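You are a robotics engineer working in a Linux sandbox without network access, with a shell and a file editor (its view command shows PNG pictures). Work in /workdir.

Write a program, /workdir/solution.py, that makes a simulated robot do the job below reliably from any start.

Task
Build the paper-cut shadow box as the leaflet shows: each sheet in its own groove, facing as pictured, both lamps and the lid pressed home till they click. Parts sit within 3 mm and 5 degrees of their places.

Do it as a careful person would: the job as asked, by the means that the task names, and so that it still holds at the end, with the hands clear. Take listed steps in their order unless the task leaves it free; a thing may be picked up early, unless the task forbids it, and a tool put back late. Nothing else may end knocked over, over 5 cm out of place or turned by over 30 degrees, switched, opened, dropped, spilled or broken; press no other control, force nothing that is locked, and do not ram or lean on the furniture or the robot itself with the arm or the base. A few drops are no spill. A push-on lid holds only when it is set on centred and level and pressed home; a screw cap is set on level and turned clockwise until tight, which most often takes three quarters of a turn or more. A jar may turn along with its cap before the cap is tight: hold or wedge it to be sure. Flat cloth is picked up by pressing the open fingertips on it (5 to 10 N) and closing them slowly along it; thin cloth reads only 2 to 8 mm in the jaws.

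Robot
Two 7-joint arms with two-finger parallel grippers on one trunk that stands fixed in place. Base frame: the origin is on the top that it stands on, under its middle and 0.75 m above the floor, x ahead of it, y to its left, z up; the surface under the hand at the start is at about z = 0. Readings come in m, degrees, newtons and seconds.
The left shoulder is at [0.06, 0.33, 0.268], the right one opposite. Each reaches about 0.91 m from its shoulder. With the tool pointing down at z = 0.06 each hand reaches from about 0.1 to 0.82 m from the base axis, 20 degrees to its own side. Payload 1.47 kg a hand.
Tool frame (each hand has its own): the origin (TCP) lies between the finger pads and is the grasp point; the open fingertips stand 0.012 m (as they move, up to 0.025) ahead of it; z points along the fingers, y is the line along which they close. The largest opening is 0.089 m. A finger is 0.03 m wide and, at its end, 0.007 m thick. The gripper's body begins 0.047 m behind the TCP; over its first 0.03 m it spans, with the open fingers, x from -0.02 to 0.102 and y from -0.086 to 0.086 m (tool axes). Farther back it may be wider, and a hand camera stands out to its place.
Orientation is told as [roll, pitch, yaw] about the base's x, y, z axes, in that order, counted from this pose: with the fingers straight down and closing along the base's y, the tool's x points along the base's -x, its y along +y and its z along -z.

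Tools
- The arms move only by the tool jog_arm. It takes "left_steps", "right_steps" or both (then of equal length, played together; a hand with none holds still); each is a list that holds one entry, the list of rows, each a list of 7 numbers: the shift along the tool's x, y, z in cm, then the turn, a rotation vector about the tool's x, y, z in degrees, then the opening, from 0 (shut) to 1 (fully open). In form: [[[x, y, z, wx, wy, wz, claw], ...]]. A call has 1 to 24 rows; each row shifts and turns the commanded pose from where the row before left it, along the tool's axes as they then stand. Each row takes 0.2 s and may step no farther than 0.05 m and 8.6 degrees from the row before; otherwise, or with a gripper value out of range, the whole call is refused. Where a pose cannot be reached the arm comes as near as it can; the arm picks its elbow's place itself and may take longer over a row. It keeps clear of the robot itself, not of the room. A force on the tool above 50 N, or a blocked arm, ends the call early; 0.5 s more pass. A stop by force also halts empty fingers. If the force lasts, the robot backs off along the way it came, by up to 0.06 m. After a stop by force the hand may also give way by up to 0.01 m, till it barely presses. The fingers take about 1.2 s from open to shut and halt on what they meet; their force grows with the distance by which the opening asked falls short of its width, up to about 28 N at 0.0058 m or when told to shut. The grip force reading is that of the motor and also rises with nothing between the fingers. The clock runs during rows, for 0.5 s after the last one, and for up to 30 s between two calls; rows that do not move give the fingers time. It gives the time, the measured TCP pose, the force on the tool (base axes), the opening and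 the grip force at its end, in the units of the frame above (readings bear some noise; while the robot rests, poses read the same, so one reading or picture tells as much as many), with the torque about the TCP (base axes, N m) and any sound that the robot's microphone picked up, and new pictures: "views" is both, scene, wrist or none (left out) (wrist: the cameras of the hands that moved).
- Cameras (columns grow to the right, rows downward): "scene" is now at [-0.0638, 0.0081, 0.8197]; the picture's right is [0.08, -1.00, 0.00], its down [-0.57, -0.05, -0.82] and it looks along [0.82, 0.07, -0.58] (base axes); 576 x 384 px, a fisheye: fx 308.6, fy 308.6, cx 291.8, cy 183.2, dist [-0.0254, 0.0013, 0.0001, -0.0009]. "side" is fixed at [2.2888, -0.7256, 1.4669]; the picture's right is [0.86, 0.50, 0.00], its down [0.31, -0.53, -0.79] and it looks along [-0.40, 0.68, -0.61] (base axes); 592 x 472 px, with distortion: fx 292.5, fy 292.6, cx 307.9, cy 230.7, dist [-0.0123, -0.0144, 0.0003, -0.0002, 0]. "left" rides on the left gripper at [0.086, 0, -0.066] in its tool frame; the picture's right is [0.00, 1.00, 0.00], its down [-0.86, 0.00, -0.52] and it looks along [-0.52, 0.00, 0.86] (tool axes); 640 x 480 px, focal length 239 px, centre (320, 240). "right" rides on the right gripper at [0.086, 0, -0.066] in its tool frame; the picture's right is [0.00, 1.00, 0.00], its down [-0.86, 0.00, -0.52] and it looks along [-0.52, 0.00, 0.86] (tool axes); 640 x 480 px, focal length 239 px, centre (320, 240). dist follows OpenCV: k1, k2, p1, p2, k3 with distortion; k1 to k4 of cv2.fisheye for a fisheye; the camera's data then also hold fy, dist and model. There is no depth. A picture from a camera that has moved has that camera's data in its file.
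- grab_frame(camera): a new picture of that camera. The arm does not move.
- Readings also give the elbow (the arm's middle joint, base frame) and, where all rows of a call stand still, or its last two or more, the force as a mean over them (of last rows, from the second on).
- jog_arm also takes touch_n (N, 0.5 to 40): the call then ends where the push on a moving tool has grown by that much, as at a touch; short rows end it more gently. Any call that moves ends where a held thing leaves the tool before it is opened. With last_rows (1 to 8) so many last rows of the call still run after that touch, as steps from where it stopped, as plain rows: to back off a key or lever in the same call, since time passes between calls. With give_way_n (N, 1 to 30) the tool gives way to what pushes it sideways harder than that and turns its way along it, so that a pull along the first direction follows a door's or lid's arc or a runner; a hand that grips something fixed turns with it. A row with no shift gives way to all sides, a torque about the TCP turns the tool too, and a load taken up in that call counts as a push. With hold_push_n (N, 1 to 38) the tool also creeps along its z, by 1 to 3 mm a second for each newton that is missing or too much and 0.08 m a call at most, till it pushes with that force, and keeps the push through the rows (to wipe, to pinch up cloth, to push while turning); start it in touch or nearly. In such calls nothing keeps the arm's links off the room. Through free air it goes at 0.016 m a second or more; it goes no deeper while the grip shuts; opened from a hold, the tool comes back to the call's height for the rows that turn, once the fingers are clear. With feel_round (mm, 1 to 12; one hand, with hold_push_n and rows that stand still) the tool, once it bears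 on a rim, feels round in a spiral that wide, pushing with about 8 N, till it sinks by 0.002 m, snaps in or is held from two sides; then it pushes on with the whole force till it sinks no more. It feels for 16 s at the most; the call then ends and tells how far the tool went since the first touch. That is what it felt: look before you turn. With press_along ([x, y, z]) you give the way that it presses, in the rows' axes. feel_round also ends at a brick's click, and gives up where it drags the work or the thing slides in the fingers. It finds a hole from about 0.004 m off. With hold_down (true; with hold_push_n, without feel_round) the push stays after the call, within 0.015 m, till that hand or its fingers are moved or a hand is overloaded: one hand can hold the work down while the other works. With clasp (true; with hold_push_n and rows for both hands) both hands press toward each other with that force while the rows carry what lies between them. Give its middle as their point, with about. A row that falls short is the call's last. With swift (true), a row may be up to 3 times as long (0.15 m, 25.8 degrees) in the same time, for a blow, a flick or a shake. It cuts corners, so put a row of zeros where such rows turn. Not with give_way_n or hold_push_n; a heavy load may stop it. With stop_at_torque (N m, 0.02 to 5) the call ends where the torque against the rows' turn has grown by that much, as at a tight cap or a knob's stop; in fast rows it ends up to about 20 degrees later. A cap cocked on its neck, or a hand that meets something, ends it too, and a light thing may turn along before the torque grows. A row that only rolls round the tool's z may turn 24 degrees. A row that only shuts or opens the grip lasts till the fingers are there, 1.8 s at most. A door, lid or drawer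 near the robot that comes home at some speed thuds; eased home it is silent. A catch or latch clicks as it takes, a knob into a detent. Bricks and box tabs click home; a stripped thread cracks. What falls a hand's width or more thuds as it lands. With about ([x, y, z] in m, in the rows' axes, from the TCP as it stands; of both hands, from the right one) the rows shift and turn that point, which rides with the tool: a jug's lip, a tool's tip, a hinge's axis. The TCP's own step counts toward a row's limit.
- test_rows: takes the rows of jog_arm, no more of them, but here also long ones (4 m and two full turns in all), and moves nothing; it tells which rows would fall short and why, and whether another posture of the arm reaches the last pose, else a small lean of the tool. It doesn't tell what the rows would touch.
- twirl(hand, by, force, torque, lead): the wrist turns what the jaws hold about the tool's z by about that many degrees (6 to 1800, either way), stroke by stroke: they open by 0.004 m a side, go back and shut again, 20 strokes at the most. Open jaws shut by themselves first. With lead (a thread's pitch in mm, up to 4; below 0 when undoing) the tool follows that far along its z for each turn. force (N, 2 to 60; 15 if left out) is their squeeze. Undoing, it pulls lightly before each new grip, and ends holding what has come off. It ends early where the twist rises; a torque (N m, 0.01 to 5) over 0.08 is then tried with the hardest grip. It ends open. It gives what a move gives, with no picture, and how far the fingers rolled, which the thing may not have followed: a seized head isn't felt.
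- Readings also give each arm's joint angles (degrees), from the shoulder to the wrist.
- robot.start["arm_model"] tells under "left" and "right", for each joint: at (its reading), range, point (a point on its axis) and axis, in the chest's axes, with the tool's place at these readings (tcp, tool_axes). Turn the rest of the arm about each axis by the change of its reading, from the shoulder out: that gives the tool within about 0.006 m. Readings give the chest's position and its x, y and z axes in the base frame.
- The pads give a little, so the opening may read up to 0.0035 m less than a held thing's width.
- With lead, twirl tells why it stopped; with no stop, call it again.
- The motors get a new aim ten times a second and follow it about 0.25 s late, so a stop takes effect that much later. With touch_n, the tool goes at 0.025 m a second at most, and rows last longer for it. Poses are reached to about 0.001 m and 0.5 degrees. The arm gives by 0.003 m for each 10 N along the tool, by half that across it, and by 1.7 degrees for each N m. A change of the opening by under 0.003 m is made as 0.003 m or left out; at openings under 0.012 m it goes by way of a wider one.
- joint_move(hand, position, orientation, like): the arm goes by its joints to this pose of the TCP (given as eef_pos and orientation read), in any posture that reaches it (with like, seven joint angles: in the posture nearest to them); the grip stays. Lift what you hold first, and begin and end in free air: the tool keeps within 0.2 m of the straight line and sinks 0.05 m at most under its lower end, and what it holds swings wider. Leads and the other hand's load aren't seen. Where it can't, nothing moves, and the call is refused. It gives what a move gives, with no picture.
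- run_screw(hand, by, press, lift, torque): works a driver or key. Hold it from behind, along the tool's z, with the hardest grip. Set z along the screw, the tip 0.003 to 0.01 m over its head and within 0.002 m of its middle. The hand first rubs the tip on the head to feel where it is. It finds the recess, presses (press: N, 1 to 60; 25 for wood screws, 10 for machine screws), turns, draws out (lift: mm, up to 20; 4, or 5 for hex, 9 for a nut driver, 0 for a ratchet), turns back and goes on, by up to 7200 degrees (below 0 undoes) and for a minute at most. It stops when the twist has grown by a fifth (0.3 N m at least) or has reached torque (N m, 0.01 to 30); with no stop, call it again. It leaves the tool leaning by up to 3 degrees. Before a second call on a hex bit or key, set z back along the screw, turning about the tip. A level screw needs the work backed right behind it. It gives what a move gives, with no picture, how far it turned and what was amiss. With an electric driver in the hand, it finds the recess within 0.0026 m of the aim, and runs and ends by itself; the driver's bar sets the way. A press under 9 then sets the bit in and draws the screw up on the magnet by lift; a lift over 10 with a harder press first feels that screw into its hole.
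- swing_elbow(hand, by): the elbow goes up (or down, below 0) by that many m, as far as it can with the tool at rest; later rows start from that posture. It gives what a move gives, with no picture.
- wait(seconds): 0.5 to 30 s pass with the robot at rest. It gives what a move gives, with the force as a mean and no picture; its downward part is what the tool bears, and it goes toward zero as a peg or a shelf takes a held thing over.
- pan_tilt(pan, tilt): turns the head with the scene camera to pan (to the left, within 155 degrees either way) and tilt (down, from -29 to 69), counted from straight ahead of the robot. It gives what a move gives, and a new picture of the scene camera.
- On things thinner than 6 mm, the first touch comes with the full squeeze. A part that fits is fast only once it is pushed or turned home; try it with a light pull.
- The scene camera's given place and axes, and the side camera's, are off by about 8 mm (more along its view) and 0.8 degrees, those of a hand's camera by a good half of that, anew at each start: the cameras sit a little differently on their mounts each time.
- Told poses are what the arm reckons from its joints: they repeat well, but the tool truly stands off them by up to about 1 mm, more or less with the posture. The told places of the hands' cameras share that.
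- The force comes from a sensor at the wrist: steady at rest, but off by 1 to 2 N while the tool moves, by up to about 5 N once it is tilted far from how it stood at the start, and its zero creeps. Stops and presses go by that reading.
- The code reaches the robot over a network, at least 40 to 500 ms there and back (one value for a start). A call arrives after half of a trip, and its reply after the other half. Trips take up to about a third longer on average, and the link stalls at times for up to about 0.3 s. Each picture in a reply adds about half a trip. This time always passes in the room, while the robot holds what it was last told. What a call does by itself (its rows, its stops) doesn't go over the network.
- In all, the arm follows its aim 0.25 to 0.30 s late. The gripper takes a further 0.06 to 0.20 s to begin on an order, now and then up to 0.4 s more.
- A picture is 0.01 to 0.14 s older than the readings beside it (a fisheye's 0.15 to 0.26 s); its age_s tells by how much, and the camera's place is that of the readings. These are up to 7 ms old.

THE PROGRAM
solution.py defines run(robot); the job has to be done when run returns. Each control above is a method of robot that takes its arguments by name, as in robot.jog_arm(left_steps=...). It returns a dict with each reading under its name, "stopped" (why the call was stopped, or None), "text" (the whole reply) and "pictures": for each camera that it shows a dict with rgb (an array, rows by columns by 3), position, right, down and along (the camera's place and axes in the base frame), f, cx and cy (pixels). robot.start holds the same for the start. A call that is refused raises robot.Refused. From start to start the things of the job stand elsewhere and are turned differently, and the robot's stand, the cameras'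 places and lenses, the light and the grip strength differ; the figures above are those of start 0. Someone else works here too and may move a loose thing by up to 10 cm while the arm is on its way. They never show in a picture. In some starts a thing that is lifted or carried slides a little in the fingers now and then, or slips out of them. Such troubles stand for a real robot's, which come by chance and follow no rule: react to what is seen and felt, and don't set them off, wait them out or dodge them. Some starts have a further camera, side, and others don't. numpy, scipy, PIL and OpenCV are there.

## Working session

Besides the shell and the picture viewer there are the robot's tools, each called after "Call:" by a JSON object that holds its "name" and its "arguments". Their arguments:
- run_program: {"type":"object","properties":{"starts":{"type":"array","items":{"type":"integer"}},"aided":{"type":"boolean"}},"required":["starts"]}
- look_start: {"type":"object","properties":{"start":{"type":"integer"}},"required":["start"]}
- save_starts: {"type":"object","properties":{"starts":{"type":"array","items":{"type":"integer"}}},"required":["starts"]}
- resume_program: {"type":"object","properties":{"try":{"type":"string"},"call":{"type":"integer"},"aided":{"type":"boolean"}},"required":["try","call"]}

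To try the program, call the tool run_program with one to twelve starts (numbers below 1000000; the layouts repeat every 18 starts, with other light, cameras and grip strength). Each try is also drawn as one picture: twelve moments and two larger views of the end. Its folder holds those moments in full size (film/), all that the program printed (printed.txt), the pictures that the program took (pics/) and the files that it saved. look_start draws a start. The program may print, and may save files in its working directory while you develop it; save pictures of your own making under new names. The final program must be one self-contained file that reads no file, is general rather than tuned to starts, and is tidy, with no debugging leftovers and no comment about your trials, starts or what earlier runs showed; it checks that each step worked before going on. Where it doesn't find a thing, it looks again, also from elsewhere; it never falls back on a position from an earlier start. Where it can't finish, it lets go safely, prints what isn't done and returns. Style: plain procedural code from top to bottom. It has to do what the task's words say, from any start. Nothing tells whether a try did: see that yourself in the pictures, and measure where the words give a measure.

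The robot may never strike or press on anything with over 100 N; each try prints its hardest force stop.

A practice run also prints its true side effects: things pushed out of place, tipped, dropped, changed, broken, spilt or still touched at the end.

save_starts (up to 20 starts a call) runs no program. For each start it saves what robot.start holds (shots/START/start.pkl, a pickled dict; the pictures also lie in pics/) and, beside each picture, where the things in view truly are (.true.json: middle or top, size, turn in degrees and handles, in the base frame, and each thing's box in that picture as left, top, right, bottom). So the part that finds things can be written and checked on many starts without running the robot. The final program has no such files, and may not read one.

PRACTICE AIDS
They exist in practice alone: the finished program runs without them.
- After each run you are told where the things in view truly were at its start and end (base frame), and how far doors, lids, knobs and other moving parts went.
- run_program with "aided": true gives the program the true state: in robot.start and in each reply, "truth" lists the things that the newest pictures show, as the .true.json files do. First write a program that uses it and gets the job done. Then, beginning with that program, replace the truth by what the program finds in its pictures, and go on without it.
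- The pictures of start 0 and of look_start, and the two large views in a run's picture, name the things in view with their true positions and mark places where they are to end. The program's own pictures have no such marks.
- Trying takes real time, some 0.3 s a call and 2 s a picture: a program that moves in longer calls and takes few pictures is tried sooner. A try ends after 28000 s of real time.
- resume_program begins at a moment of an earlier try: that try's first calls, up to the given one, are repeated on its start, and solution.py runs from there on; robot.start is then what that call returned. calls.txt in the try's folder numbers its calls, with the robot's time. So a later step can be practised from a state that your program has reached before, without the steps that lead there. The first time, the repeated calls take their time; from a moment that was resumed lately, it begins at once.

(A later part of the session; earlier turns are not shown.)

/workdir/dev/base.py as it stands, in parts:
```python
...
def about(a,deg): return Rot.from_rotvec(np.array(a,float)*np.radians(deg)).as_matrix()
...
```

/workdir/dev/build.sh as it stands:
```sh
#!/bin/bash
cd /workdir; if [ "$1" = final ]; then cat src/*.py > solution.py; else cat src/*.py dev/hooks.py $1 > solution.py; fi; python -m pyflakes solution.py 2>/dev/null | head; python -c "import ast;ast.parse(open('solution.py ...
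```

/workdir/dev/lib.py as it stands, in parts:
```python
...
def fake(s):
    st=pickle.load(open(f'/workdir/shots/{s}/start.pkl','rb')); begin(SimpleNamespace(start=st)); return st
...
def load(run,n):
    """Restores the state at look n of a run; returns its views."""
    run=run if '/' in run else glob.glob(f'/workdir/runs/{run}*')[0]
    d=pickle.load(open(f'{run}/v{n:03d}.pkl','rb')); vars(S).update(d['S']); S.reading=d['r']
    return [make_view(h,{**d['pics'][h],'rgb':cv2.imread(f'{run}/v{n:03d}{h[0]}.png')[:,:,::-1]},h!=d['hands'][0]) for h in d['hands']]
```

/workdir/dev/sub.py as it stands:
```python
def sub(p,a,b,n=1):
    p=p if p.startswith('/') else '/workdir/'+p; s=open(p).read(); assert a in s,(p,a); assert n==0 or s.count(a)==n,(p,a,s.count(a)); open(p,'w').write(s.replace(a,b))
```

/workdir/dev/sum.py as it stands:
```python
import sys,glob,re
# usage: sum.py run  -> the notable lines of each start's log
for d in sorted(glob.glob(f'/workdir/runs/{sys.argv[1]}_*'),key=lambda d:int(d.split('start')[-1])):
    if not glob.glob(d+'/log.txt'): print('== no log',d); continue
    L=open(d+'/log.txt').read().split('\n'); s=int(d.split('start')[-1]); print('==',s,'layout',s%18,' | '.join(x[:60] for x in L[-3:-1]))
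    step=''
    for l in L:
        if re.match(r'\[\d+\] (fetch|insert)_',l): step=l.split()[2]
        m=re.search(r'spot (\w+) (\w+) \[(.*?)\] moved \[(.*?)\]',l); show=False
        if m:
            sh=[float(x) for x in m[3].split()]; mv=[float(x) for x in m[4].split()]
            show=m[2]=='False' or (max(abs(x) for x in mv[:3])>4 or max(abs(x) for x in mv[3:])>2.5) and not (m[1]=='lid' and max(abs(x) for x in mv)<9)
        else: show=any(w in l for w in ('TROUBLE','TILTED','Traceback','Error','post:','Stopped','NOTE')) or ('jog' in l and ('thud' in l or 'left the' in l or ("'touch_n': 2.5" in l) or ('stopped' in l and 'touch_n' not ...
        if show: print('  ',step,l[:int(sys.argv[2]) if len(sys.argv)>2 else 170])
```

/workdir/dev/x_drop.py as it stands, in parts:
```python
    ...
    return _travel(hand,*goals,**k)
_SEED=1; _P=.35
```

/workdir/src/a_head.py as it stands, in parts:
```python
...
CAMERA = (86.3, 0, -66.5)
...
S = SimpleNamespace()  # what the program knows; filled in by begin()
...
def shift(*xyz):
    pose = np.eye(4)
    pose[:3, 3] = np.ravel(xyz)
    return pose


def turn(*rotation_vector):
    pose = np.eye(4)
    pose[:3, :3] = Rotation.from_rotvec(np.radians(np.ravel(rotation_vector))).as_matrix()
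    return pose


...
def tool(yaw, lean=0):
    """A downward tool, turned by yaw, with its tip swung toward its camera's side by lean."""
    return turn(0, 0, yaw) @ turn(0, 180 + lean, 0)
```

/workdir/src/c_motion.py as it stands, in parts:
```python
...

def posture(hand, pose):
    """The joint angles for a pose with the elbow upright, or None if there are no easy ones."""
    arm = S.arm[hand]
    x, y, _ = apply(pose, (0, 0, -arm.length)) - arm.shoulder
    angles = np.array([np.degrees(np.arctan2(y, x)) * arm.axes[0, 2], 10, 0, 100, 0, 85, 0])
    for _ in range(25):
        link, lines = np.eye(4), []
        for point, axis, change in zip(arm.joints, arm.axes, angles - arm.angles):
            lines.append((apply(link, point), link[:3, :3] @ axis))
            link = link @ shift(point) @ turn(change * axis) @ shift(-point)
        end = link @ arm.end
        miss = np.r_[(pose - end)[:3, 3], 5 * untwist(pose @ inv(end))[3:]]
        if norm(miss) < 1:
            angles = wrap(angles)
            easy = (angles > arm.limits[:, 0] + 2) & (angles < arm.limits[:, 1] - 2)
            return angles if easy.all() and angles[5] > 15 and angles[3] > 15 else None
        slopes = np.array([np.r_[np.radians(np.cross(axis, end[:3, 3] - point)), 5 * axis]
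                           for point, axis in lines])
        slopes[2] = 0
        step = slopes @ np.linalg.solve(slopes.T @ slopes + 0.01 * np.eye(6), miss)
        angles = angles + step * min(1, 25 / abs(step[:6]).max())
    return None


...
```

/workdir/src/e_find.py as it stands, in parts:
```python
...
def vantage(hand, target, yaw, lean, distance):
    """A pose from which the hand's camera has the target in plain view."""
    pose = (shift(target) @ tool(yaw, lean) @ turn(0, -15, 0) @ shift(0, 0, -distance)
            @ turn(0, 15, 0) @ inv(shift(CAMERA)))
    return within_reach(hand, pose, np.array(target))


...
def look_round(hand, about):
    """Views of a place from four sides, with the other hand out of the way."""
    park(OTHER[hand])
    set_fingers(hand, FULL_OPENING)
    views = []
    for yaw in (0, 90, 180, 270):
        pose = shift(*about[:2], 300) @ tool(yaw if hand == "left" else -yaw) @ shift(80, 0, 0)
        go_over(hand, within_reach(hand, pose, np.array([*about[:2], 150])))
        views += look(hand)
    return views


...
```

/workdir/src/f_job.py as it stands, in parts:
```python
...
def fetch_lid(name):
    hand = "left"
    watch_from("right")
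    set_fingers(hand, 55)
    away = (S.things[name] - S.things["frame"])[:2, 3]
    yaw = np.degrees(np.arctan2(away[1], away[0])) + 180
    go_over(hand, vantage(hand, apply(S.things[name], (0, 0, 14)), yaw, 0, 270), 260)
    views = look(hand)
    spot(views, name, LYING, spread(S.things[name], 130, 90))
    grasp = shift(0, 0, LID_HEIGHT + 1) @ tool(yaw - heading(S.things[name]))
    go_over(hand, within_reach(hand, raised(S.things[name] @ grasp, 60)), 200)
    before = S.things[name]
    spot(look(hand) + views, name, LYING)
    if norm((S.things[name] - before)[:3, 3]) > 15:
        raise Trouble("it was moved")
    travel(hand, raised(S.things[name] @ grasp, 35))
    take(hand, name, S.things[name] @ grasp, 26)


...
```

Call:
{"name": "run_program", "arguments": {"starts": [1,2,3,4,6,7], "aided": true}}

```text
start 1: the program ran to its end; ended at 355 s after 196 calls; force stops 0; side effects: none; picture: runs/030_start1/film.png
truly, at the start (base frame, m): grooved frame middle [0.51, 0.051, 0.074], turned 93.0 degrees; gold-edged pane middle [0.559, -0.187, 0.067], turned 93.0 degrees; black fir cutout middle [0.469, -0.192, 0.067], turned 93.0 degrees; blue boat cutout middle [0.649, -0.182, 0.067], turned 93.0 degrees; green hill cutout middle [0.424, -0.195, 0.067], turned 93.0 degrees; purple mountain cutout middle [0.604, -0.184, 0.067], turned 93.0 degrees; orange sunset cutout middle [0.514, -0.19, 0.067], turned 93.0 degrees; white diffuser middle [0.379, -0.197, 0.067], turned 93.0 degrees; battery lamp middle [0.379, 0.233, 0.061], turned 93.0 degrees; battery lamp middle [0.374, 0.323, 0.061], turned 93.0 degrees; oak lid middle [0.555, 0.278, 0.031], turned -90.0 degrees; leaflet middle [0.187, 0.016, 0.133], turned 94.0 degrees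; shadow box board middle [0.5, 0.05, 0.021], turned 93.0 degrees
truly, at the end (base frame, m): grooved frame middle [0.511, 0.05, 0.074], turned 94.0 degrees; gold-edged pane middle [0.557, -0.186, 0.067], turned 93.0 degrees; black fir cutout middle [0.469, -0.192, 0.067], turned 93.0 degrees; blue boat cutout middle [0.649, -0.182, 0.067], turned 93.0 degrees; green hill cutout middle [0.424, -0.195, 0.067], turned 93.0 degrees; purple mountain cutout middle [0.604, -0.184, 0.067], turned 93.0 degrees; orange sunset cutout middle [0.514, -0.19, 0.067], turned 93.0 degrees; white diffuser middle [0.492, 0.049, 0.079], turned 94.0 degrees; battery lamp middle [0.47, 0.012, 0.073], turned 93.0 degrees; battery lamp middle [0.465, 0.084, 0.073], turned 143.0 degrees; oak lid middle [0.555, 0.278, 0.031], turned -90.0 degrees
Not done: orange sunset, purple mountain, green hill, blue boat, black fir, gold pane, lid

start 2: the program ran to its end; ended at 1145 s after 479 calls; force stops 0; side effects: none; picture: runs/030_start2/film.png
truly, at the start (base frame, m): grooved frame middle [0.61, 0.001, 0.074], turned 93.0 degrees; gold-edged pane middle [0.659, -0.237, 0.067], turned 93.0 degrees; black fir cutout middle [0.569, -0.242, 0.067], turned 93.0 degrees; blue boat cutout middle [0.749, -0.232, 0.067], turned 93.0 degrees; green hill cutout middle [0.524, -0.245, 0.067], turned 93.0 degrees; purple mountain cutout middle [0.704, -0.234, 0.067], turned 93.0 degrees; orange sunset cutout middle [0.614, -0.239, 0.067], turned 93.0 degrees; white diffuser middle [0.479, -0.247, 0.067], turned 93.0 degrees; battery lamp middle [0.479, 0.184, 0.061], turned 93.0 degrees; battery lamp middle [0.474, 0.273, 0.061], turned 93.0 degrees; oak lid middle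 [0.686, 0.222, 0.031], turned 100.0 degrees; tied bouquet middle [0.137, -0.672, 0.221], turned 90.0 degrees; leaflet middle [0.264, 0.016, 0.133], turned 92.0 degrees; glass jar middle [0.153, -0.665, 0.079], turned 90.0 degrees
truly, at the end (base frame, m): grooved frame middle [0.609, 0.001, 0.074], turned 93.0 degrees; gold-edged pane middle [0.667, 0.003, 0.079], turned 93.0 degrees; black fir cutout middle [0.655, 0.004, 0.079], turned 93.0 degrees; blue boat cutout middle [0.641, 0.002, 0.079], turned 93.0 degrees; green hill cutout middle [0.629, 0.001, 0.079], turned 93.0 degrees; purple mountain cutout middle [0.616, 0.001, 0.079], turned 93.0 degrees; orange sunset cutout middle [0.603, -0.001, 0.079], turned 93.0 degrees; white diffuser middle [0.59, 0.0, 0.079], turned 93.0 degrees; battery lamp middle [0.564, 0.034, 0.073], turned 93.0 degrees; oak lid middle [0.61, 0.001, 0.148], turned 93.0 degrees; tied bouquet middle [0.137, -0.672, 0.221], turned 90.0 degrees
The shadow box is built.

start 3: the program ran to its end; ended at 774 s after 394 calls; force stops 0; side effects: none; picture: runs/030_start3/film.png
truly, at the start (base frame, m): grooved frame middle [0.56, 0.051, 0.074], turned 93.0 degrees; gold-edged pane middle [0.609, -0.187, 0.067], turned 93.0 degrees; black fir cutout middle [0.519, -0.192, 0.067], turned 93.0 degrees; blue boat cutout middle [0.699, -0.182, 0.067], turned 93.0 degrees; green hill cutout middle [0.474, -0.195, 0.067], turned 93.0 degrees; purple mountain cutout middle [0.654, -0.184, 0.067], turned 93.0 degrees; orange sunset cutout middle [0.564, -0.19, 0.067], turned 93.0 degrees; white diffuser middle [0.429, -0.197, 0.067], turned 93.0 degrees; battery lamp middle [0.429, 0.233, 0.061], turned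 93.0 degrees; battery lamp middle [0.424, 0.323, 0.061], turned 93.0 degrees; oak lid middle [0.596, 0.288, 0.031], turned 93.0 degrees; tied bouquet middle [0.087, -0.622, 0.221], turned 90.0 degrees; glass jar middle [0.103, -0.615, 0.079], turned 90.0 degrees; leaflet middle [0.208, -0.023, 0.133], turned 102.0 degrees; shadow box board middle [0.55, 0.05, 0.021], turned 93.0 degrees; red t-shirt middle [0.581, -0.719, 0.032], its own corners (two of the hem, then the upper outer ends) [[0.66, -0.71, 0.001], [0.589, -0.722, 0.001], [0.526, -0.623, 0.001], [0.64, -0.792, 0.001]], the middle of its top edge [0.496, -0.701, 0.005], 20% lying open
truly, at the end (base frame, m): grooved frame middle [0.56, 0.051, 0.074], turned 93.0 degrees; gold-edged pane middle [0.618, 0.055, 0.079], turned 93.0 degrees; black fir cutout middle [0.605, 0.053, 0.079], turned 93.0 degrees; blue boat cutout middle [0.592, 0.053, 0.079], turned 93.0 degrees; green hill cutout middle [0.579, 0.053, 0.079], turned 93.0 degrees; purple mountain cutout middle [0.565, 0.051, 0.079], turned 93.0 degrees; orange sunset cutout middle [0.553, 0.05, 0.079], turned 93.0 degrees; white diffuser middle [0.54, 0.05, 0.079], turned 93.0 degrees; oak lid middle [0.56, 0.051, 0.148], turned 93.0 degrees
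The shadow box is built.

start 4: the program ran to its end; ended at 387 s after 188 calls; force stops 0; side effects: none; picture: runs/030_start4/film.png
truly, at the start (base frame, m): grooved frame middle [0.56, 0.051, 0.074], turned 93.0 degrees; gold-edged pane middle [0.609, -0.187, 0.067], turned 93.0 degrees; black fir cutout middle [0.519, -0.192, 0.067], turned 93.0 degrees; blue boat cutout middle [0.699, -0.182, 0.067], turned 93.0 degrees; green hill cutout middle [0.474, -0.195, 0.067], turned 93.0 degrees; purple mountain cutout middle [0.654, -0.184, 0.067], turned 93.0 degrees; orange sunset cutout middle [0.564, -0.19, 0.067], turned 93.0 degrees; white diffuser middle [0.429, -0.197, 0.067], turned 93.0 degrees; battery lamp middle [0.429, 0.233, 0.061], turned 93.0 degrees; battery lamp middle [0.424, 0.323, 0.061], turned 93.0 degrees; oak lid middle [0.596, 0.288, 0.031], turned 93.0 degrees; leaflet middle [0.22, -0.043, 0.133], turned 89.0 degrees; shadow box board middle [0.55, 0.05, 0.021], turned 93.0 degrees
truly, at the end (base frame, m): grooved frame middle [0.567, 0.05, 0.074], turned 92.0 degrees; gold-edged pane middle [0.609, -0.187, 0.067], turned 93.0 degrees; black fir cutout middle [0.519, -0.192, 0.067], turned 93.0 degrees; blue boat cutout middle [0.699, -0.182, 0.067], turned 93.0 degrees; green hill cutout middle [0.474, -0.195, 0.067], turned 93.0 degrees; purple mountain cutout middle [0.654, -0.184, 0.067], turned 93.0 degrees; orange sunset cutout middle [0.564, -0.19, 0.067], turned 93.0 degrees; white diffuser middle [0.547, 0.05, 0.079], turned 92.0 degrees; battery lamp middle [0.525, 0.013, 0.073], turned 91.0 degrees; battery lamp middle [0.522, 0.084, 0.073], turned -8.0 degrees; oak lid middle [0.596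, 0.288, 0.031], turned 93.0 degrees
Not done: orange sunset, purple mountain, green hill, blue boat, black fir, gold pane, lid

start 6: the program ran to its end; ended at 856 s after 438 calls; force stops 0; side effects: none; picture: runs/030_start6/film.png
truly, at the start (base frame, m): grooved frame middle [0.61, 0.001, 0.074], turned 93.0 degrees; gold-edged pane middle [0.659, -0.237, 0.067], turned 93.0 degrees; black fir cutout middle [0.569, -0.242, 0.067], turned 93.0 degrees; blue boat cutout middle [0.749, -0.232, 0.067], turned 93.0 degrees; green hill cutout middle [0.524, -0.245, 0.067], turned 93.0 degrees; purple mountain cutout middle [0.704, -0.234, 0.067], turned 93.0 degrees; orange sunset cutout middle [0.614, -0.24, 0.067], turned 93.0 degrees; white diffuser middle [0.479, -0.247, 0.067], turned 93.0 degrees; battery lamp middle [0.479, 0.183, 0.061], turned 93.0 degrees; battery lamp middle [0.474, 0.273, 0.061], turned 93.0 degrees; oak lid middle [0.691, 0.292, 0.03], turned 88.0 degrees; leaflet middle [0.268, 0.073, 0.133], turned 88.0 degrees; shadow box board middle [0.6, 0.0, 0.021], turned 93.0 degrees
truly, at the end (base frame, m): grooved frame middle [0.61, 0.001, 0.074], turned 93.0 degrees; gold-edged pane middle [0.668, 0.003, 0.079], turned 93.0 degrees; black fir cutout middle [0.656, 0.003, 0.079], turned 93.0 degrees; blue boat cutout middle [0.642, 0.003, 0.079], turned 93.0 degrees; green hill cutout middle [0.629, 0.002, 0.079], turned 93.0 degrees; purple mountain cutout middle [0.617, 0.001, 0.079], turned 93.0 degrees; orange sunset cutout middle [0.604, 0.0, 0.079], turned 93.0 degrees; white diffuser middle [0.591, 0.0, 0.079], turned 93.0 degrees; battery lamp middle [0.568, -0.038, 0.073], turned 93.0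 degrees; battery lamp middle [0.564, 0.034, 0.073], turned -85.0 degrees; oak lid middle [0.61, 0.001, 0.148], turned 93.0 degrees; leaflet middle [0.268, 0.073, 0.133], turned 88.0 degrees; tied bouquet middle [0.137, -0.672, 0.221], turned 90.0 degrees
The shadow box is built.

start 7: the program ran to its end; ended at 332 s after 181 calls; force stops 0; side effects: none; picture: runs/030_start7/film.png
truly, at the start (base frame, m): grooved frame middle [0.61, -0.049, 0.074], turned 93.0 degrees; gold-edged pane middle [0.659, -0.287, 0.067], turned 93.0 degrees; black fir cutout middle [0.569, -0.292, 0.067], turned 93.0 degrees; blue boat cutout middle [0.749, -0.282, 0.067], turned 93.0 degrees; green hill cutout middle [0.524, -0.295, 0.067], turned 93.0 degrees; purple mountain cutout middle [0.704, -0.284, 0.067], turned 93.0 degrees; orange sunset cutout middle [0.614, -0.289, 0.067], turned 93.0 degrees; white diffuser middle [0.479, -0.297, 0.067], turned 93.0 degrees; battery lamp middle [0.479, 0.134, 0.061], turned 93.0 degrees; battery lamp middle [0.474, 0.223, 0.061], turned 93.0 degrees; oak lid middle [0.623, 0.168, 0.031], turned -6.0 degrees; tied bouquet middle [0.137, -0.722, 0.221], turned 90.0 degrees; glass jar middle [0.153, -0.715, 0.079], turned 90.0 degrees; leaflet middle [0.279, -0.051, 0.133], turned 94.0 degrees
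truly, at the end (base frame, m): grooved frame middle [0.611, -0.049, 0.074], turned 93.0 degrees; gold-edged pane middle [0.657, -0.287, 0.067], turned 93.0 degrees; black fir cutout middle [0.569, -0.292, 0.067], turned 93.0 degrees; blue boat cutout middle [0.749, -0.282, 0.067], turned 93.0 degrees; green hill cutout middle [0.524, -0.295, 0.067], turned 93.0 degrees; purple mountain cutout middle [0.704, -0.284, 0.067], turned 93.0 degrees; orange sunset cutout middle [0.614, -0.289, 0.067], turned 93.0 degrees; white diffuser middle [0.591, -0.051, 0.079], turned 94.0 degrees; battery lamp middle [0.569, -0.088, 0.073], turned 93.0 degrees; battery lamp middle [0.564, -0.016, 0.073], turned 89.0 degrees; oak lid middle [0.623, 0.168, 0.031], turned -6.0 degrees; leaflet middle [0.279, -0.051, 0.133], turned 94.0 degrees
Not done: orange sunset, purple mountain, green hill, blue boat, black fir, gold pane, lid
```

```bash
cd /workdir; python dev/sum.py 030 190
```

```text
== 1 layout 1 Not done: orange sunset, purple mountain, green hill, blue b | rss 322 cpu 18 el [415, 439] t 355
   second [147] NOTE dropped second lamp [-66. 105. 196.]
   second [149]   jog l {} [437.9 153.3 300.2] F [0.0, 0.0, 0.0] T [-0.01, 0.0, -0.01] op 35.5 ['heard: thud']
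   second [149]   TROUBLE in insert_lamp : the second lamp is not where it was
   second [174]   NOTE found second lamp in frame axes [-33.6 128.8  11.7 -85.1  58.3  84.3] v22 None
   second [174]   NOTE plan slants 46 45 goal [-54. 449.   0.   0.  -0. -69.]
   second [206]   swing left NOTE held [-22. -26.  20. 120.   9.  84. -71.] -> [-16. -32.  -0. 137.  46.  74.  84.] [ 0.  0. -0.  0. -0.  0.] []
   white [290]   v30 spot white True [81. 40. 82.] moved [-0.1  0.3 -4.2  0.3  0.  -0. ] 0.0s
   orange [322]   v35 spot orange False [56. 47. 54.] moved [ 0. -0.  0. -0.  0. -0.] 0.2s
   orange [322]   TROUBLE in insert_sheet : the orange sunset is not where it was
   orange [325]   v36 spot orange False [56. 43. 55.] moved [ 0.  0.  0. -0. -0.  0.] 0.2s
   orange [325]   TROUBLE in insert_sheet : the orange sunset is not where it was
   orange [328]   v37 spot orange False [56. 40. 55.] moved [ 0.  0.  0. -0.  0.  0.] 0.2s
   orange [328]   TROUBLE in insert_sheet : the orange sunset is not where it was
   orange [331]   v38 spot orange False [58. 47. 56.] moved [ 0.  0.  0. -0.  0.  0.] 0.2s
   orange [331]   TROUBLE in insert_sheet : the orange sunset is not where it was
   orange [334]   v39 spot orange False [59. 43. 58.] moved [-0.  0.  0. -0.  0. -0.] 0.2s
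   orange [334]   TROUBLE in insert_sheet : the orange sunset is not where it was
   orange [337]   v40 spot orange False [56. 43. 54.] moved [-0.  0.  0. -0.  0. -0.] 0.2s
   orange [337]   TROUBLE in insert_sheet : the orange sunset is not where it was
   orange Stopped: the orange sunset would not go in.
== 2 layout 2 The shadow box is built. | rss 322 cpu 60 el [374, 407] t 1144
   second [173] NOTE dropped second lamp [-99. 210. 195.]
   second [175]   jog l {} [500.  204.7 299.9] F [0.2, -0.2, 0.5] T [0.02, 0.02, 0.0] op 35.6 ['heard: thud']
   second [175]   TROUBLE in insert_lamp : the second lamp is not where it was
   second [204]   NOTE found second lamp in frame axes [-98.7 209.1   0.7   0.3   0.5  -3.3] v23 None
   orange [320]   v32 spot orange False [57.] moved [ 0. -0.  0. -0.  0. -0.] 0.1s
   orange [320]   TROUBLE in fetch_sheet : the orange sunset is not where it was
   orange [413]   TROUBLE in find_again : the orange sunset is not where it was
   orange [413]   NOTE not found ([0.614, -0.239, 0.067], 0, 'err', array([45.,  3., -0.]))
   orange [508]   NOTE found orange sunset in frame axes [  -8.6 -240.4  107.3   -0.2 -178.9   -0.8] v56 ([0.614, -0.239, 0.067], 0, 'err', array([ 1.,  1., -3.]))
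   orange [508]   TROUBLE in stand_up : the fingers cannot get at it where it lies
   orange [508]   TROUBLE in fetch_sheet : the fingers cannot get at it where it lies
   orange [602]   NOTE found orange sunset in frame axes [  -9.3 -239.8    0.5    0.    -0.7   -0.2] v68 ([0.614, -0.239, 0.067], 0, 'err', array([ 1.,  1., -0.]))
   green [684]   NOTE plan slants 0 0 goal [-90.  -0.   0.  -0.   0.  -0.]
   green [712]   swing right NOTE held [15. -1. -4. 98. -0. 83. 97.] -> [ 15.  -1.  -4.  98.  -0.  83. -83.] [-0. -0. -0.  0. -0. -0.] []
   green [750]   NOTE found green hill in frame axes [ -97.3 -238.9   -2.4    1.8    0.1 -179.8] v79 ([0.524, -0.243, 0.067], 0, 'err', array([ 1.,  0., -3.]))
   green [750] NOTE belief flipped
   green [799]   TROUBLE in insert_sheet : the window of the sheet in the hand was not as pictured
   green [826]   NOTE found green hill in frame axes [ -97.6 -238.    -3.3    1.7    0.  -179.9] v87 ([0.524, -0.242, 0.067], 0, 'err', array([ 1.,  0., -3.]))
   green [826]   NOTE plan slants 1 0 goal [-90.  -0.   0.  -0.   0.  -0.]
   green [852]   swing right NOTE held [ 8. -2.  3. 99. -0. 83. 98.] -> [  8.  -1.   2.  98.   0.  83. -83.] [ 0. -0. -0.  0. -0.  0.] []
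   green [888]   NOTE found green hill in frame axes [ -97.9 -239.4   -1.3    0.2   -0.6   -0.1] v91 ([0.524, -0.244, 0.067], 0, 'err', array([ 1.,  1., -1.]))
   gold [1009]   v102 spot gold False [17.] moved [ 0. -0.  0. -0.  0. -0.] 0.1s
   gold [1009]   TROUBLE in fetch_sheet : the gold pane is not where it was
   gold [1036]   NOTE found gold pane in frame axes [  35.5 -239.9   -1.4    0.1    0.5    0.2] v106 ([0.659, -0.237, 0.067], 0, 'err', array([-0.,  1., -1.]))
== 3 layout 3 The shadow box is built. | rss 322 cpu 38 el [449, 358] t 774
   second [149] NOTE dropped second lamp [-99. 209. 196.]
   second [151]   jog l {} [449.2 254.8 299.9] F [-0.3, 0.1, -0.3] T [-0.02, -0.04, 0.0] op 35.6 ['heard: thud']
   second [151]   TROUBLE in insert_lamp : the second lamp is not where it was
   second [177]   NOTE found second lamp in frame axes [-99.1 209.4   1.    0.1   0.2  -3.1] v23 None
   orange [296]   TROUBLE in insert_sheet : the window of the sheet in the hand was not as pictured
   orange [320]   NOTE found orange sunset in frame axes [  -9.9 -240.3    0.5   -0.1    0.     0.1] v37 ([0.564, -0.19, 0.067], 0, 'err', array([-0.,  1., -0.]))
   green [384]   NOTE plan slants 0 0 goal [ 0.  0.  0.  0. -0. -0.]
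   green [410]   swing right NOTE held [ 19.  -8.  -1. 106.   0.  82. 105.] -> [ 16.   9.  -0.  86.  -0.  85. -77.] [-0.  0.  0. -0.  0.  0.] []
   green [444]   NOTE found green hill in frame axes [ -12.1 -239.7   -2.3    1.2    0.2  179.9] v47 ([0.563, -0.189, 0.067], 0, 'err', array([-1.,  0., -3.]))
   green [444] NOTE belief flipped
   green [482]   TROUBLE in insert_sheet : the window of the sheet in the hand was not as pictured
   green [505]   NOTE found green hill in frame axes [ -11.7 -239.5   -2.9    2.     0.4  179.9] v53 ([0.564, -0.189, 0.067], 0, 'err', array([-1.,  0., -3.]))
   green [505]   NOTE plan slants 1 0 goal [ 0.  0.  0.  0. -0. -0.]
   green [530]   swing right NOTE held [ 37.  11. -24.  85.   5.  85.  99.] -> [ 17.   9.  -2.  86.  -0.  85. -78.] [-0. -0. -0. -0. -0.  0.] []
   green [561]   NOTE found green hill in frame axes [ -10.7 -238.8   -2.1   -0.     0.2   -0.7] v57 ([0.564, -0.188, 0.067], 0, 'err', array([-1., -0., -2.]))
   gold [664]   jog r {} [ 609.  -195.3  255.6] F [0.6, -0.4, 0.3] T [0.02, 0.03, 0.03] op 0.0 ['stopped in row 4 (right hand): the held thing left the tool; the commanded pose is now the measured o
   gold [664]   TROUBLE in fetch_sheet : the gold pane is not where it was
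   gold [689]   NOTE found gold pane in frame axes [  36.  -240.1   -1.5    0.1    1.7    0. ] v71 ([0.61, -0.186, 0.067], 2, 'err', array([ 0., -0., -2.]))
== 4 layout 4 Not done: orange sunset, purple mountain, green hill, blue b | rss 320 cpu 21 el [393, 488] t 387
   second [154] NOTE dropped second lamp [-78. 141. 193.]
   second [156]   jog l {} [475.1 185.7 298.8] F [0.3, 0.0, 0.2] T [0.0, 0.05, 0.0] op 35.6 ['heard: thud']
   second [156]   TROUBLE in insert_lamp : the second lamp is not where it was
   second [182]   NOTE found second lamp in frame axes [-91.3 143.2  11.2  83.7  59.2 -83.1] v23 None
   second [182]   NOTE plan slants 46 45 goal [-108.  305.    1.   -0.   -0.   70.]
   second [212]   swing left NOTE held [ 40.  -6.  -5. 103.  -0.  82. 109.] -> [ 51.  10.   2.  92. -36. 106. -54.] [ 1.  0. -0.  0.  0.  0.] []
   second [246]   v25 spot frame True [85. 92. 78.] moved [ 4.9  1.1 -0.1 -0.  -0.1 -1.1] 0.0s
   orange [313]   v32 spot orange False [53.] moved [ 0.  0.  0. -0. -0.  0.] 0.1s
   orange [313]   TROUBLE in fetch_sheet : the orange sunset is not where it was
   orange [380]   jog r {} [ 527.8 -339.5  329.2] F [-0.6, 0.3, -0.2] T [-0.04, -0.1, 0.0] op 88.8 ['the right upper arm leant on something, up to 50 N', 'stops so far: 1', 'stopped in row 1 (right ha
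   orange Stopped: the right arm was stopped on its way.
== 6 layout 6 The shadow box is built. | rss 321 cpu 41 el [383, 483] t 856
   second [140] NOTE dropped second lamp [-89. 175. 195.]
   second [142]   jog l {} [512.5 171.2 300.1] F [-0.4, 0.3, 0.0] T [-0.04, -0.06, 0.0] op 35.7 ['heard: thud']
   second [142]   TROUBLE in insert_lamp : the second lamp is not where it was
   second [167]   NOTE found second lamp in frame axes [-85.4 183.4  11.9 -57.1  76.2  55.5] v23 None
   second [167]   NOTE plan slants 45 45 goal [ -50.  505.    1.    0.   -0. -107.]
   second [199]   swing left NOTE held [  -4.    2.    6.   94.   -0.   84. -104.] -> [-10.  13.  -4.  88.  40. 102.  61.] [ 0. -0. -0.  0.  0. -0.] []
   orange [301]   v32 spot orange False [44.] moved [ 0.  0.  0.  0.  0. -0.] 0.1s
   orange [301]   TROUBLE in fetch_sheet : the orange sunset is not where it was
   orange [326]   NOTE found orange sunset in frame axes [  -8.3 -240.1   18.    -0.6    0.1    1.1] v36 ([0.614, -0.24, 0.067], 0, 'err', array([ 2.,  0., 17.]))
   orange [326]   NOTE plan slants 29 30 goal [-135.    0.    0.    0.    0.   -0.]
   orange [384]   NOTE found orange sunset in frame axes [-144.5 -240.4   -0.2   -0.1    1.2    0.3] v40 ([0.48, -0.248, 0.067], 1, 'err', array([ 1.,  0., -1.]))
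   green [456]   NOTE plan slants 0 0 goal [-90.   0.   0.   0.   0.  -0.]
   green [481]   swing right NOTE held [16. -1. -5. 98. -0. 83. 97.] -> [ 16.  -1.  -5.  98.  -0.  83. -82.] [-0.  0. -1.  0. -0.  0.] []
   green [515]   NOTE found green hill in frame axes [ -98.1 -239.3   -1.8    1.8   -0.4 -179.6] v52 ([0.524, -0.244, 0.067], 0, 'err', array([ 1.,  0., -3.]))
   green [515] NOTE belief flipped
   green [554]   TROUBLE in insert_sheet : the window of the sheet in the hand was not as pictured
   green [577]   NOTE found green hill in frame axes [ -98.  -239.    -3.2    2.5    0.  -179.6] v58 ([0.524, -0.244, 0.067], 0, 'err', array([ 0., -0., -3.]))
   green [577]   NOTE plan slants 2 0 goal [-90.   0.   0.   0.   0.  -0.]
   green [600]   swing right NOTE held [ 7. -2.  3. 99.  0. 83. 97.] -> [  8.  -1.   2.  98.   0.  83. -83.] [ 0. -0.  0. -0.  0. -0.] []
   green [632]   NOTE found green hill in frame axes [ -98.6 -239.4   -3.8    0.5    1.3    0.3] v62 ([0.526, -0.245, 0.067], 2, 'err', array([ 1.,  0., -4.]))
   gold [736]   v74 spot gold False [9.] moved [ 0.  0.  0.  0.  0. -0.] 0.1s
   gold [736]   TROUBLE in fetch_sheet : the gold pane is not where it was
   gold [762]   NOTE found gold pane in frame axes [  35.2 -239.9   -0.6    0.1   -0.5   -0.2] v78 ([0.659, -0.237, 0.067], 0, 'err', array([-0., -0., -2.]))
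== 7 layout 7 Not done: orange sunset, purple mountain, green hill, blue b | rss 322 cpu 20 el [394, 394] t 332
   first [111]   swing left NOTE held [ 34.  -3.  -9. 104.  -0.  80.  29.] -> [41. 40. -3. 45.  2. 90. 42.] [ 0.  1. -0.  0.  0.  0.] []
   second [158] NOTE dropped second lamp [-121.  280.   97.]
   second [159]   jog l {} [473.8 223.5 201.5] F [0.1, 0.2, 0.1] T [-0.04, 0.0, 0.02] op 35.7 ['heard: thud']
   second [159]   TROUBLE in insert_lamp : the second lamp is not where it was
   second [185]   NOTE found second lamp in frame axes [-119.5  279.6    0.9    0.2    0.1   -3.4] v24 None
   orange [296]   v34 spot orange False [58. 70. 55.] moved [ 0. -0.  0. -0.  0. -0.] 0.3s
   orange [296]   TROUBLE in insert_sheet : the orange sunset is not where it was
   orange [299]   v35 spot orange False [58. 70. 54.] moved [ 0.  0.  0. -0.  0. -0.] 0.3s
   orange [299]   TROUBLE in insert_sheet : the orange sunset is not where it was
   orange [302]   v36 spot orange False [56. 67. 53.] moved [ 0. -0.  0. -0.  0.  0.] 0.3s
   orange [302]   TROUBLE in insert_sheet : the orange sunset is not where it was
   orange [305]   v37 spot orange False [58. 70. 55.] moved [ 0.  0.  0. -0.  0. -0.] 0.3s
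   orange [305]   TROUBLE in insert_sheet : the orange sunset is not where it was
   orange [311]   v39 spot orange False [58. 67. 56.] moved [ 0.  0.  0.  0.  0. -0.] 0.3s
   orange [311]   TROUBLE in insert_sheet : the orange sunset is not where it was
   orange [314]   v40 spot orange False [60. 67. 57.] moved [ 0. -0.  0. -0.  0. -0.] 0.3s
   orange [314]   TROUBLE in insert_sheet : the orange sunset is not where it was
   orange Stopped: the orange sunset would not go in.
```

```bash
cd /workdir; sed -n '/313\]/,$p' runs/030_start4/log.txt | cut -c1-420; tail -22 runs/030_start4/calls.txt | cut -c1-260; ls runs/030_start4 | tr '\n' ' '
```

```text
[313]   v32 spot orange False [53.] moved [ 0.  0.  0. -0. -0.  0.] 0.1s
[313]   TROUBLE in fetch_sheet : the orange sunset is not where it was
The orange sunset: the orange sunset is not where it was.
[313] find_again right orange sunset
[351]   swing right False [ 26.  16. -24.  81.   7.  84.  92.] -> [  16.    2.    1.   98.   -0.   80. -163.] [ 0. -0.  0.  0.  0.  0.] []
[377]   swing right False [ 33.  17. -33.  82.   9.  84.  90.] -> [  16.   -2.  -16.  102.   -0.   80. -164.] [ 0. -1.  0. -0.  0. 16.] []
[380]   jog r {} [ 527.8 -339.5  329.2] F [-0.6, 0.3, -0.2] T [-0.04, -0.1, 0.0] op 88.8 ['the right upper arm leant on something, up to 50 N', 'stops so far: 1', 'stopped in row 1 (right hand): the arm was blocked (upper arm on something outside); the commanded pose is now the measured one']
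Stopped: the right arm was stopped on its way.
[381]   jog l {} [479.6 370.2 329.8] F [0.4, 0.1, 0.7] T [-0.01, 0.07, 0.0] op 88.8 ['the right upper arm leant on something, up to 11 N', 'stops so far: 1']
[382]   jog r {} [ 527.9 -339.2  330.7] F [-0.5, 0.0, -0.3] T [-0.01, -0.07, 0.0] op 88.8 ['the right upper arm leant on something, up to 8 N', 'stops so far: 1']
[385]   swing right False [  98.  -38.  -75.  100.  -36.   91. -137.] -> [ -5. -11.  -0. 112.  -0.  79. -95.] [ 0.  1.  0.  0. -0.  0.] ['the right upper arm leant on something, up to 6 N', 'stops so far: 1']
[387]   jog r {} [ 479.4 -369.6  330.2] F [-0.6, 0.1, 0.0] T [-0.01, -0.08, 0.0] op 88.8 ['stops so far: 1']
Not done: orange sunset, purple mountain, green hill, blue boat, black fir, gold pane, lid
rss 320 cpu 21 el [393, 488] t 387
167 335.6 s jog_arm
168 339.3 s jog_arm
169 340.2 s jog_arm
170 344.0 s jog_arm
171 345.1 s jog_arm
172 350.9 s joint_move
173 352.2 s jog_arm
174 353.1 s jog_arm
175 356.8 s jog_arm
176 357.6 s jog_arm
177 361.4 s jog_arm
178 362.2 s jog_arm
179 365.8 s jog_arm
180 366.7 s jog_arm
181 370.5 s jog_arm
182 371.6 s jog_arm
183 377.4 s joint_move
184 380.0 s jog_arm
185 381.3 s jog_arm
186 382.4 s jog_arm
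187 385.3 s joint_move
188 386.6 s jog_arm
calls.txt film film.png log.txt pics printed.txt solution.py v001.pkl v001l.png v002.pkl v002l.png v003.pkl v003l.png v004.pkl v004l.png v005.pkl v005l.png v006.pkl v006l.png v007.pkl v007l.png v008.pkl v008r.png v009.pkl v009r.png v010.pkl v010r.png v011.pkl v011r.png v012.pkl v012r.png v013.pkl v013r.png v014.pkl v014l.png v015.pkl v015l.png v016.pkl v016l.png v016r.png v017.pkl v017l.png v018.pkl v018l.png v019.pkl v019l.png v020.pkl v020l.png v021.pkl v021l.png v022.pkl v022l.png v023.pkl v023l.png v024.pkl v024l.png v025.pkl v025l.png v025r.png v026.pkl v026l.png v026r.png v027.pkl v027l.png v028.pkl v028r.png v029.pkl v029l.png v029r.png v030.pkl v030l.png v030r.png v031.pkl v031l.png v031r.png v032.pkl v032r.png v033.pkl v033r.png v034.pkl v034r.png v035.pkl v035r.png v036.pkl v036r.png v037.pkl v037r.png v038.pkl v038r.png v039.pkl v039r.png v040.pkl v040r.png 
```

View /workdir/runs/030_start4/film.png

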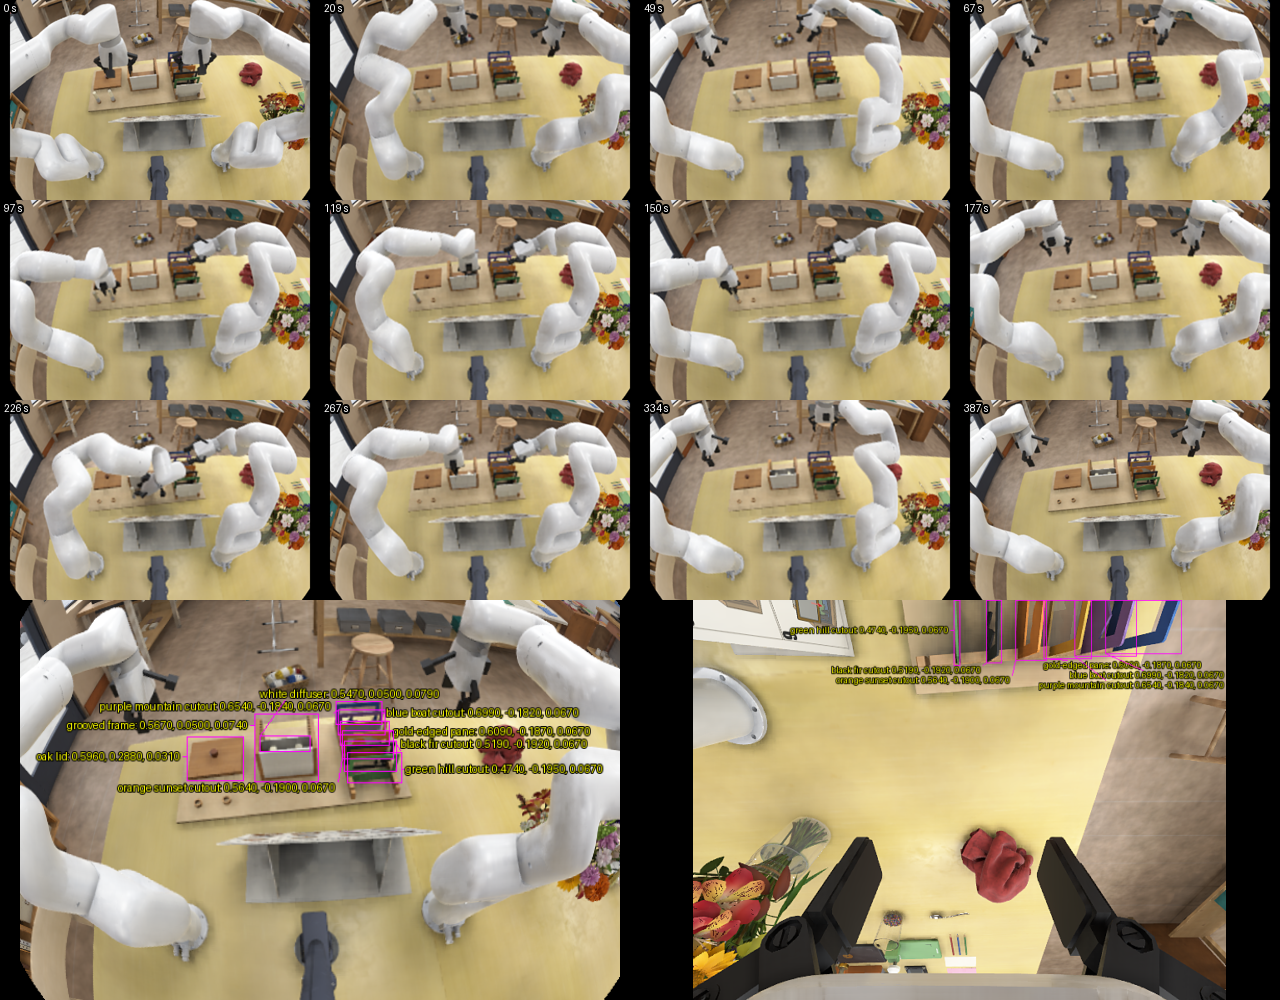

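```bash
cd /workdir/dev; python - <<'EOF'
from lib import *
import re
for run in sorted(glob.glob('/workdir/runs/02[4579]*')+glob.glob('/workdir/runs/01[89]*')):
    J={'left':[],'right':[]}
    for f in sorted(glob.glob(run+'/v*.pkl')):
        d=pickle.load(open(f,'rb'))
        for h in J: J[h].append([int(f[-7:-4])]+d['r'][h+'_joint angles'])
    if not J['left']: continue
    out=[]
    for h in J:
        a=np.array(J[h]); out+=[h[0],'j7',int(a[:,7].min()),f'@{int(a[a[:,7].argmin(),0])}',int(a[:,7].max()),f'@{int(a[a[:,7].argmax(),0])}','j3',int(a[:,3].min()),int(a[:,3].max())]
    L=open(run+'/log.txt').read() if os.path.exists(run+'/log.txt') else ''
    print(run[14:],*out,re.findall(r'el (\[.*?\]) t',L),'leant' in L)
st=fake(0); print(S.arm['right'].limits)
EOF
grep -l leant ../runs/*/log.txt
```

```text
018_start1 l j7 -167 @14 120 @6 j3 -48 17 r j7 -135 @15 51 @11 j3 -40 24 [] False
018_start11 l j7 -164 @14 130 @6 j3 -49 35 r j7 -136 @15 39 @11 j3 -19 8 [] False
018_start12 l j7 -175 @14 120 @6 j3 -69 -5 r j7 -146 @36 40 @11 j3 -46 -10 [] False
018_start14 l j7 -160 @14 130 @6 j3 -27 5 r j7 -130 @8 38 @11 j3 0 33 [] False
018_start15 l j7 -165 @14 125 @6 j3 -31 26 r j7 -137 @15 50 @11 j3 -41 18 [] False
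018_start16 l j7 -175 @14 123 @6 j3 -44 7 r j7 -142 @48 41 @11 j3 0 30 [] False
018_start17 l j7 -175 @14 119 @6 j3 -41 2 r j7 -127 @8 40 @11 j3 11 43 [] False
018_start2 l j7 -148 @1 124 @7 j3 -38 -1 r j7 -129 @9 39 @12 j3 -8 15 [] False
018_start25 l j7 -167 @14 122 @6 j3 -34 15 r j7 -141 @8 35 @11 j3 -41 6 [] False
018_start35 l j7 -151 @1 118 @6 j3 -44 -20 r j7 -128 @8 38 @11 j3 3 33 [] False
018_start45 l j7 -171 @14 125 @6 j3 -32 10 r j7 -137 @19 51 @11 j3 -40 14 [] False
018_start7 l j7 -173 @15 127 @7 j3 -45 8 r j7 -133 @9 36 @12 j3 -2 17 [] False
019_start1 l j7 -167 @14 120 @6 j3 -47 13 r j7 -144 @35 51 @11 j3 -39 17 [] False
019_start12 l j7 -175 @14 120 @6 j3 -65 -3 r j7 -135 @15 40 @11 j3 -46 -15 [] False
019_start14 l j7 -160 @14 130 @6 j3 -27 33 r j7 -138 @16 38 @11 j3 -10 34 [] False
019_start2 l j7 -175 @14 124 @6 j3 -36 7 r j7 -129 @8 40 @11 j3 -8 15 [] False
019_start3 l j7 -175 @14 119 @6 j3 -68 -7 r j7 -149 @37 47 @11 j3 -13 13 [] False
019_start35 l j7 -175 @14 118 @6 j3 -44 7 r j7 -147 @23 38 @11 j3 3 36 [] False
019_start45 l j7 -171 @14 126 @6 j3 -28 22 r j7 -146 @30 51 @11 j3 -39 23 [] False
019_start63 l j7 -169 @14 120 @6 j3 -47 18 r j7 -147 @37 50 @11 j3 -46 19 [] False
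024_start18 l j7 -151 @1 174 @14 j3 -52 14 r j7 -128 @15 44 @11 j3 -2 24 ['[404, 479]'] False
024_start19 l j7 -145 @1 174 @14 j3 -20 41 r j7 -136 @15 53 @11 j3 -21 25 ['[385, 356]'] False
024_start21 l j7 -145 @1 156 @14 j3 -17 72 r j7 -132 @15 48 @11 j3 -10 24 ['[451, 389]'] False
024_start22 l j7 -149 @1 155 @14 j3 -42 71 r j7 -133 @15 48 @11 j3 -10 25 ['[392, 353]'] False
024_start24 l j7 -148 @1 120 @16 j3 -48 -3 r j7 -96 @1 -96 @1 j3 2 3 ['[362, 327]'] False
024_start26 l j7 -170 @14 128 @6 j3 -52 16 r j7 -165 @34 89 @37 j3 -11 22 ['[394, 475]'] False
024_start28 l j7 -145 @1 156 @14 j3 -23 71 r j7 -156 @22 91 @25 j3 -10 24 ['[451, 369]'] False
024_start31 l j7 -146 @1 175 @14 j3 -52 8 r j7 -128 @15 44 @11 j3 -5 24 ['[450, 452]'] False
025_start0 l j7 -149 @1 174 @14 j3 -56 9 r j7 -161 @37 94 @32 j3 -39 24 ['[394, 471]'] False
025_start10 l j7 -152 @1 157 @14 j3 -59 73 r j7 -161 @49 105 @44 j3 -10 27 ['[429, 391]'] False
025_start11 l j7 -164 @14 132 @6 j3 -70 18 r j7 -174 @64 91 @59 j3 -20 18 ['[392, 503]'] False
025_start14 l j7 -159 @14 129 @6 j3 -32 10 r j7 -172 @48 91 @47 j3 -23 31 ['[388, 472]'] False
025_start2 l j7 -173 @15 126 @7 j3 -60 10 r j7 -168 @36 94 @47 j3 -28 18 ['[374, 373]'] False
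025_start24 l j7 -172 @14 115 @6 j3 -48 9 r j7 -161 @48 92 @43 j3 -38 22 ['[362, 376]'] False
025_start4 l j7 -149 @1 155 @14 j3 -41 71 r j7 -162 @36 102 @31 j3 -21 24 ['[393, 437]'] False
025_start8 l j7 -170 @14 121 @6 j3 -34 10 r j7 -154 @30 98 @33 j3 -27 19 ['[367, 373]'] False
027_start23 l j7 -169 @27 122 @6 j3 -51 4 r j7 -140 @8 25 @11 j3 -4 17 ['[350, 404]'] False
027_start5 l j7 -169 @27 121 @6 j3 -51 4 r j7 -140 @8 25 @11 j3 -5 17 ['[349, 392]'] False
029_start23 l j7 -164 @14 122 @6 j3 -47 10 r j7 -140 @8 25 @11 j3 -3 18 ['[358, 404]'] False
029_start5 l j7 -163 @14 121 @6 j3 -52 10 r j7 -140 @8 25 @11 j3 -5 17 ['[350, 402]'] False
[[-175.  175.]
 [-116.  118.]
 [-175.  175.]
 [  -3.  181.]
 [-175.  175.]
 [ -95.  178.]
 [-175.  175.]]
../runs/020_start0/log.txt
../runs/022_start0/log.txt
../runs/022_start10/log.txt
../runs/022_start6/log.txt
../runs/022_start8/log.txt
../runs/030_start4/log.txt
```

```bash
cd /workdir; python - <<'EOF'
import sys; sys.path.insert(0,'dev')
from sub import sub
sub('src/c_motion.py','''def posture(hand, pose):''','''def easy_yaw(hand, point, yaw):
    """The nearest yaw at which the wrist is well short of its stop, so that the elbow stays in."""
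    x, y = point[:2] - S.arm[hand].shoulder[:2]
    bearing = np.degrees(np.arctan2(y, x))
    return bearing + np.clip((yaw - bearing) % 360, 35, 325)


def posture(hand, pose):''')
sub('src/e_find.py','''    pose = (shift(target) @ tool(yaw, lean) @ turn(0, -15, 0) @ shift(0, 0, -distance)
            @ turn(0, 15, 0) @ inv(shift(CAMERA)))''','''    pose = (shift(target) @ tool(easy_yaw(hand, target, yaw), lean) @ turn(0, -15, 0)
            @ shift(0, 0, -distance) @ turn(0, 15, 0) @ inv(shift(CAMERA)))''')
sub('src/e_find.py','''    for yaw in (0, 90, 180, 270):
        pose = shift(*about[:2], 300) @ tool(yaw if hand == "left" else -yaw) @ shift(80, 0, 0)''','''    for yaw in (0, 90, 180, 270) if hand == "left" else (0, -90, -180, -270):
        pose = shift(*about[:2], 300) @ tool(easy_yaw(hand, about, yaw)) @ shift(80, 0, 0)''')
sub('src/f_job.py','''    yaw = np.degrees(np.arctan2(away[1], away[0])) + 180
''','''    yaw = easy_yaw(hand, S.things[name][:3, 3], np.degrees(np.arctan2(away[1], away[0])) + 180)
''')
EOF
sed -i 's/_SEED=1; _P=.35/_SEED=2; _P=.3/' dev/x_drop.py; dev/build.sh dev/x_drop.py; rm -rf runs/0[01]*/pics runs/02*/pics; df -h /workdir | tail -1
```

```text
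1608 solution.py
/dev/vda        252G  4.7G   77G   6% /
```

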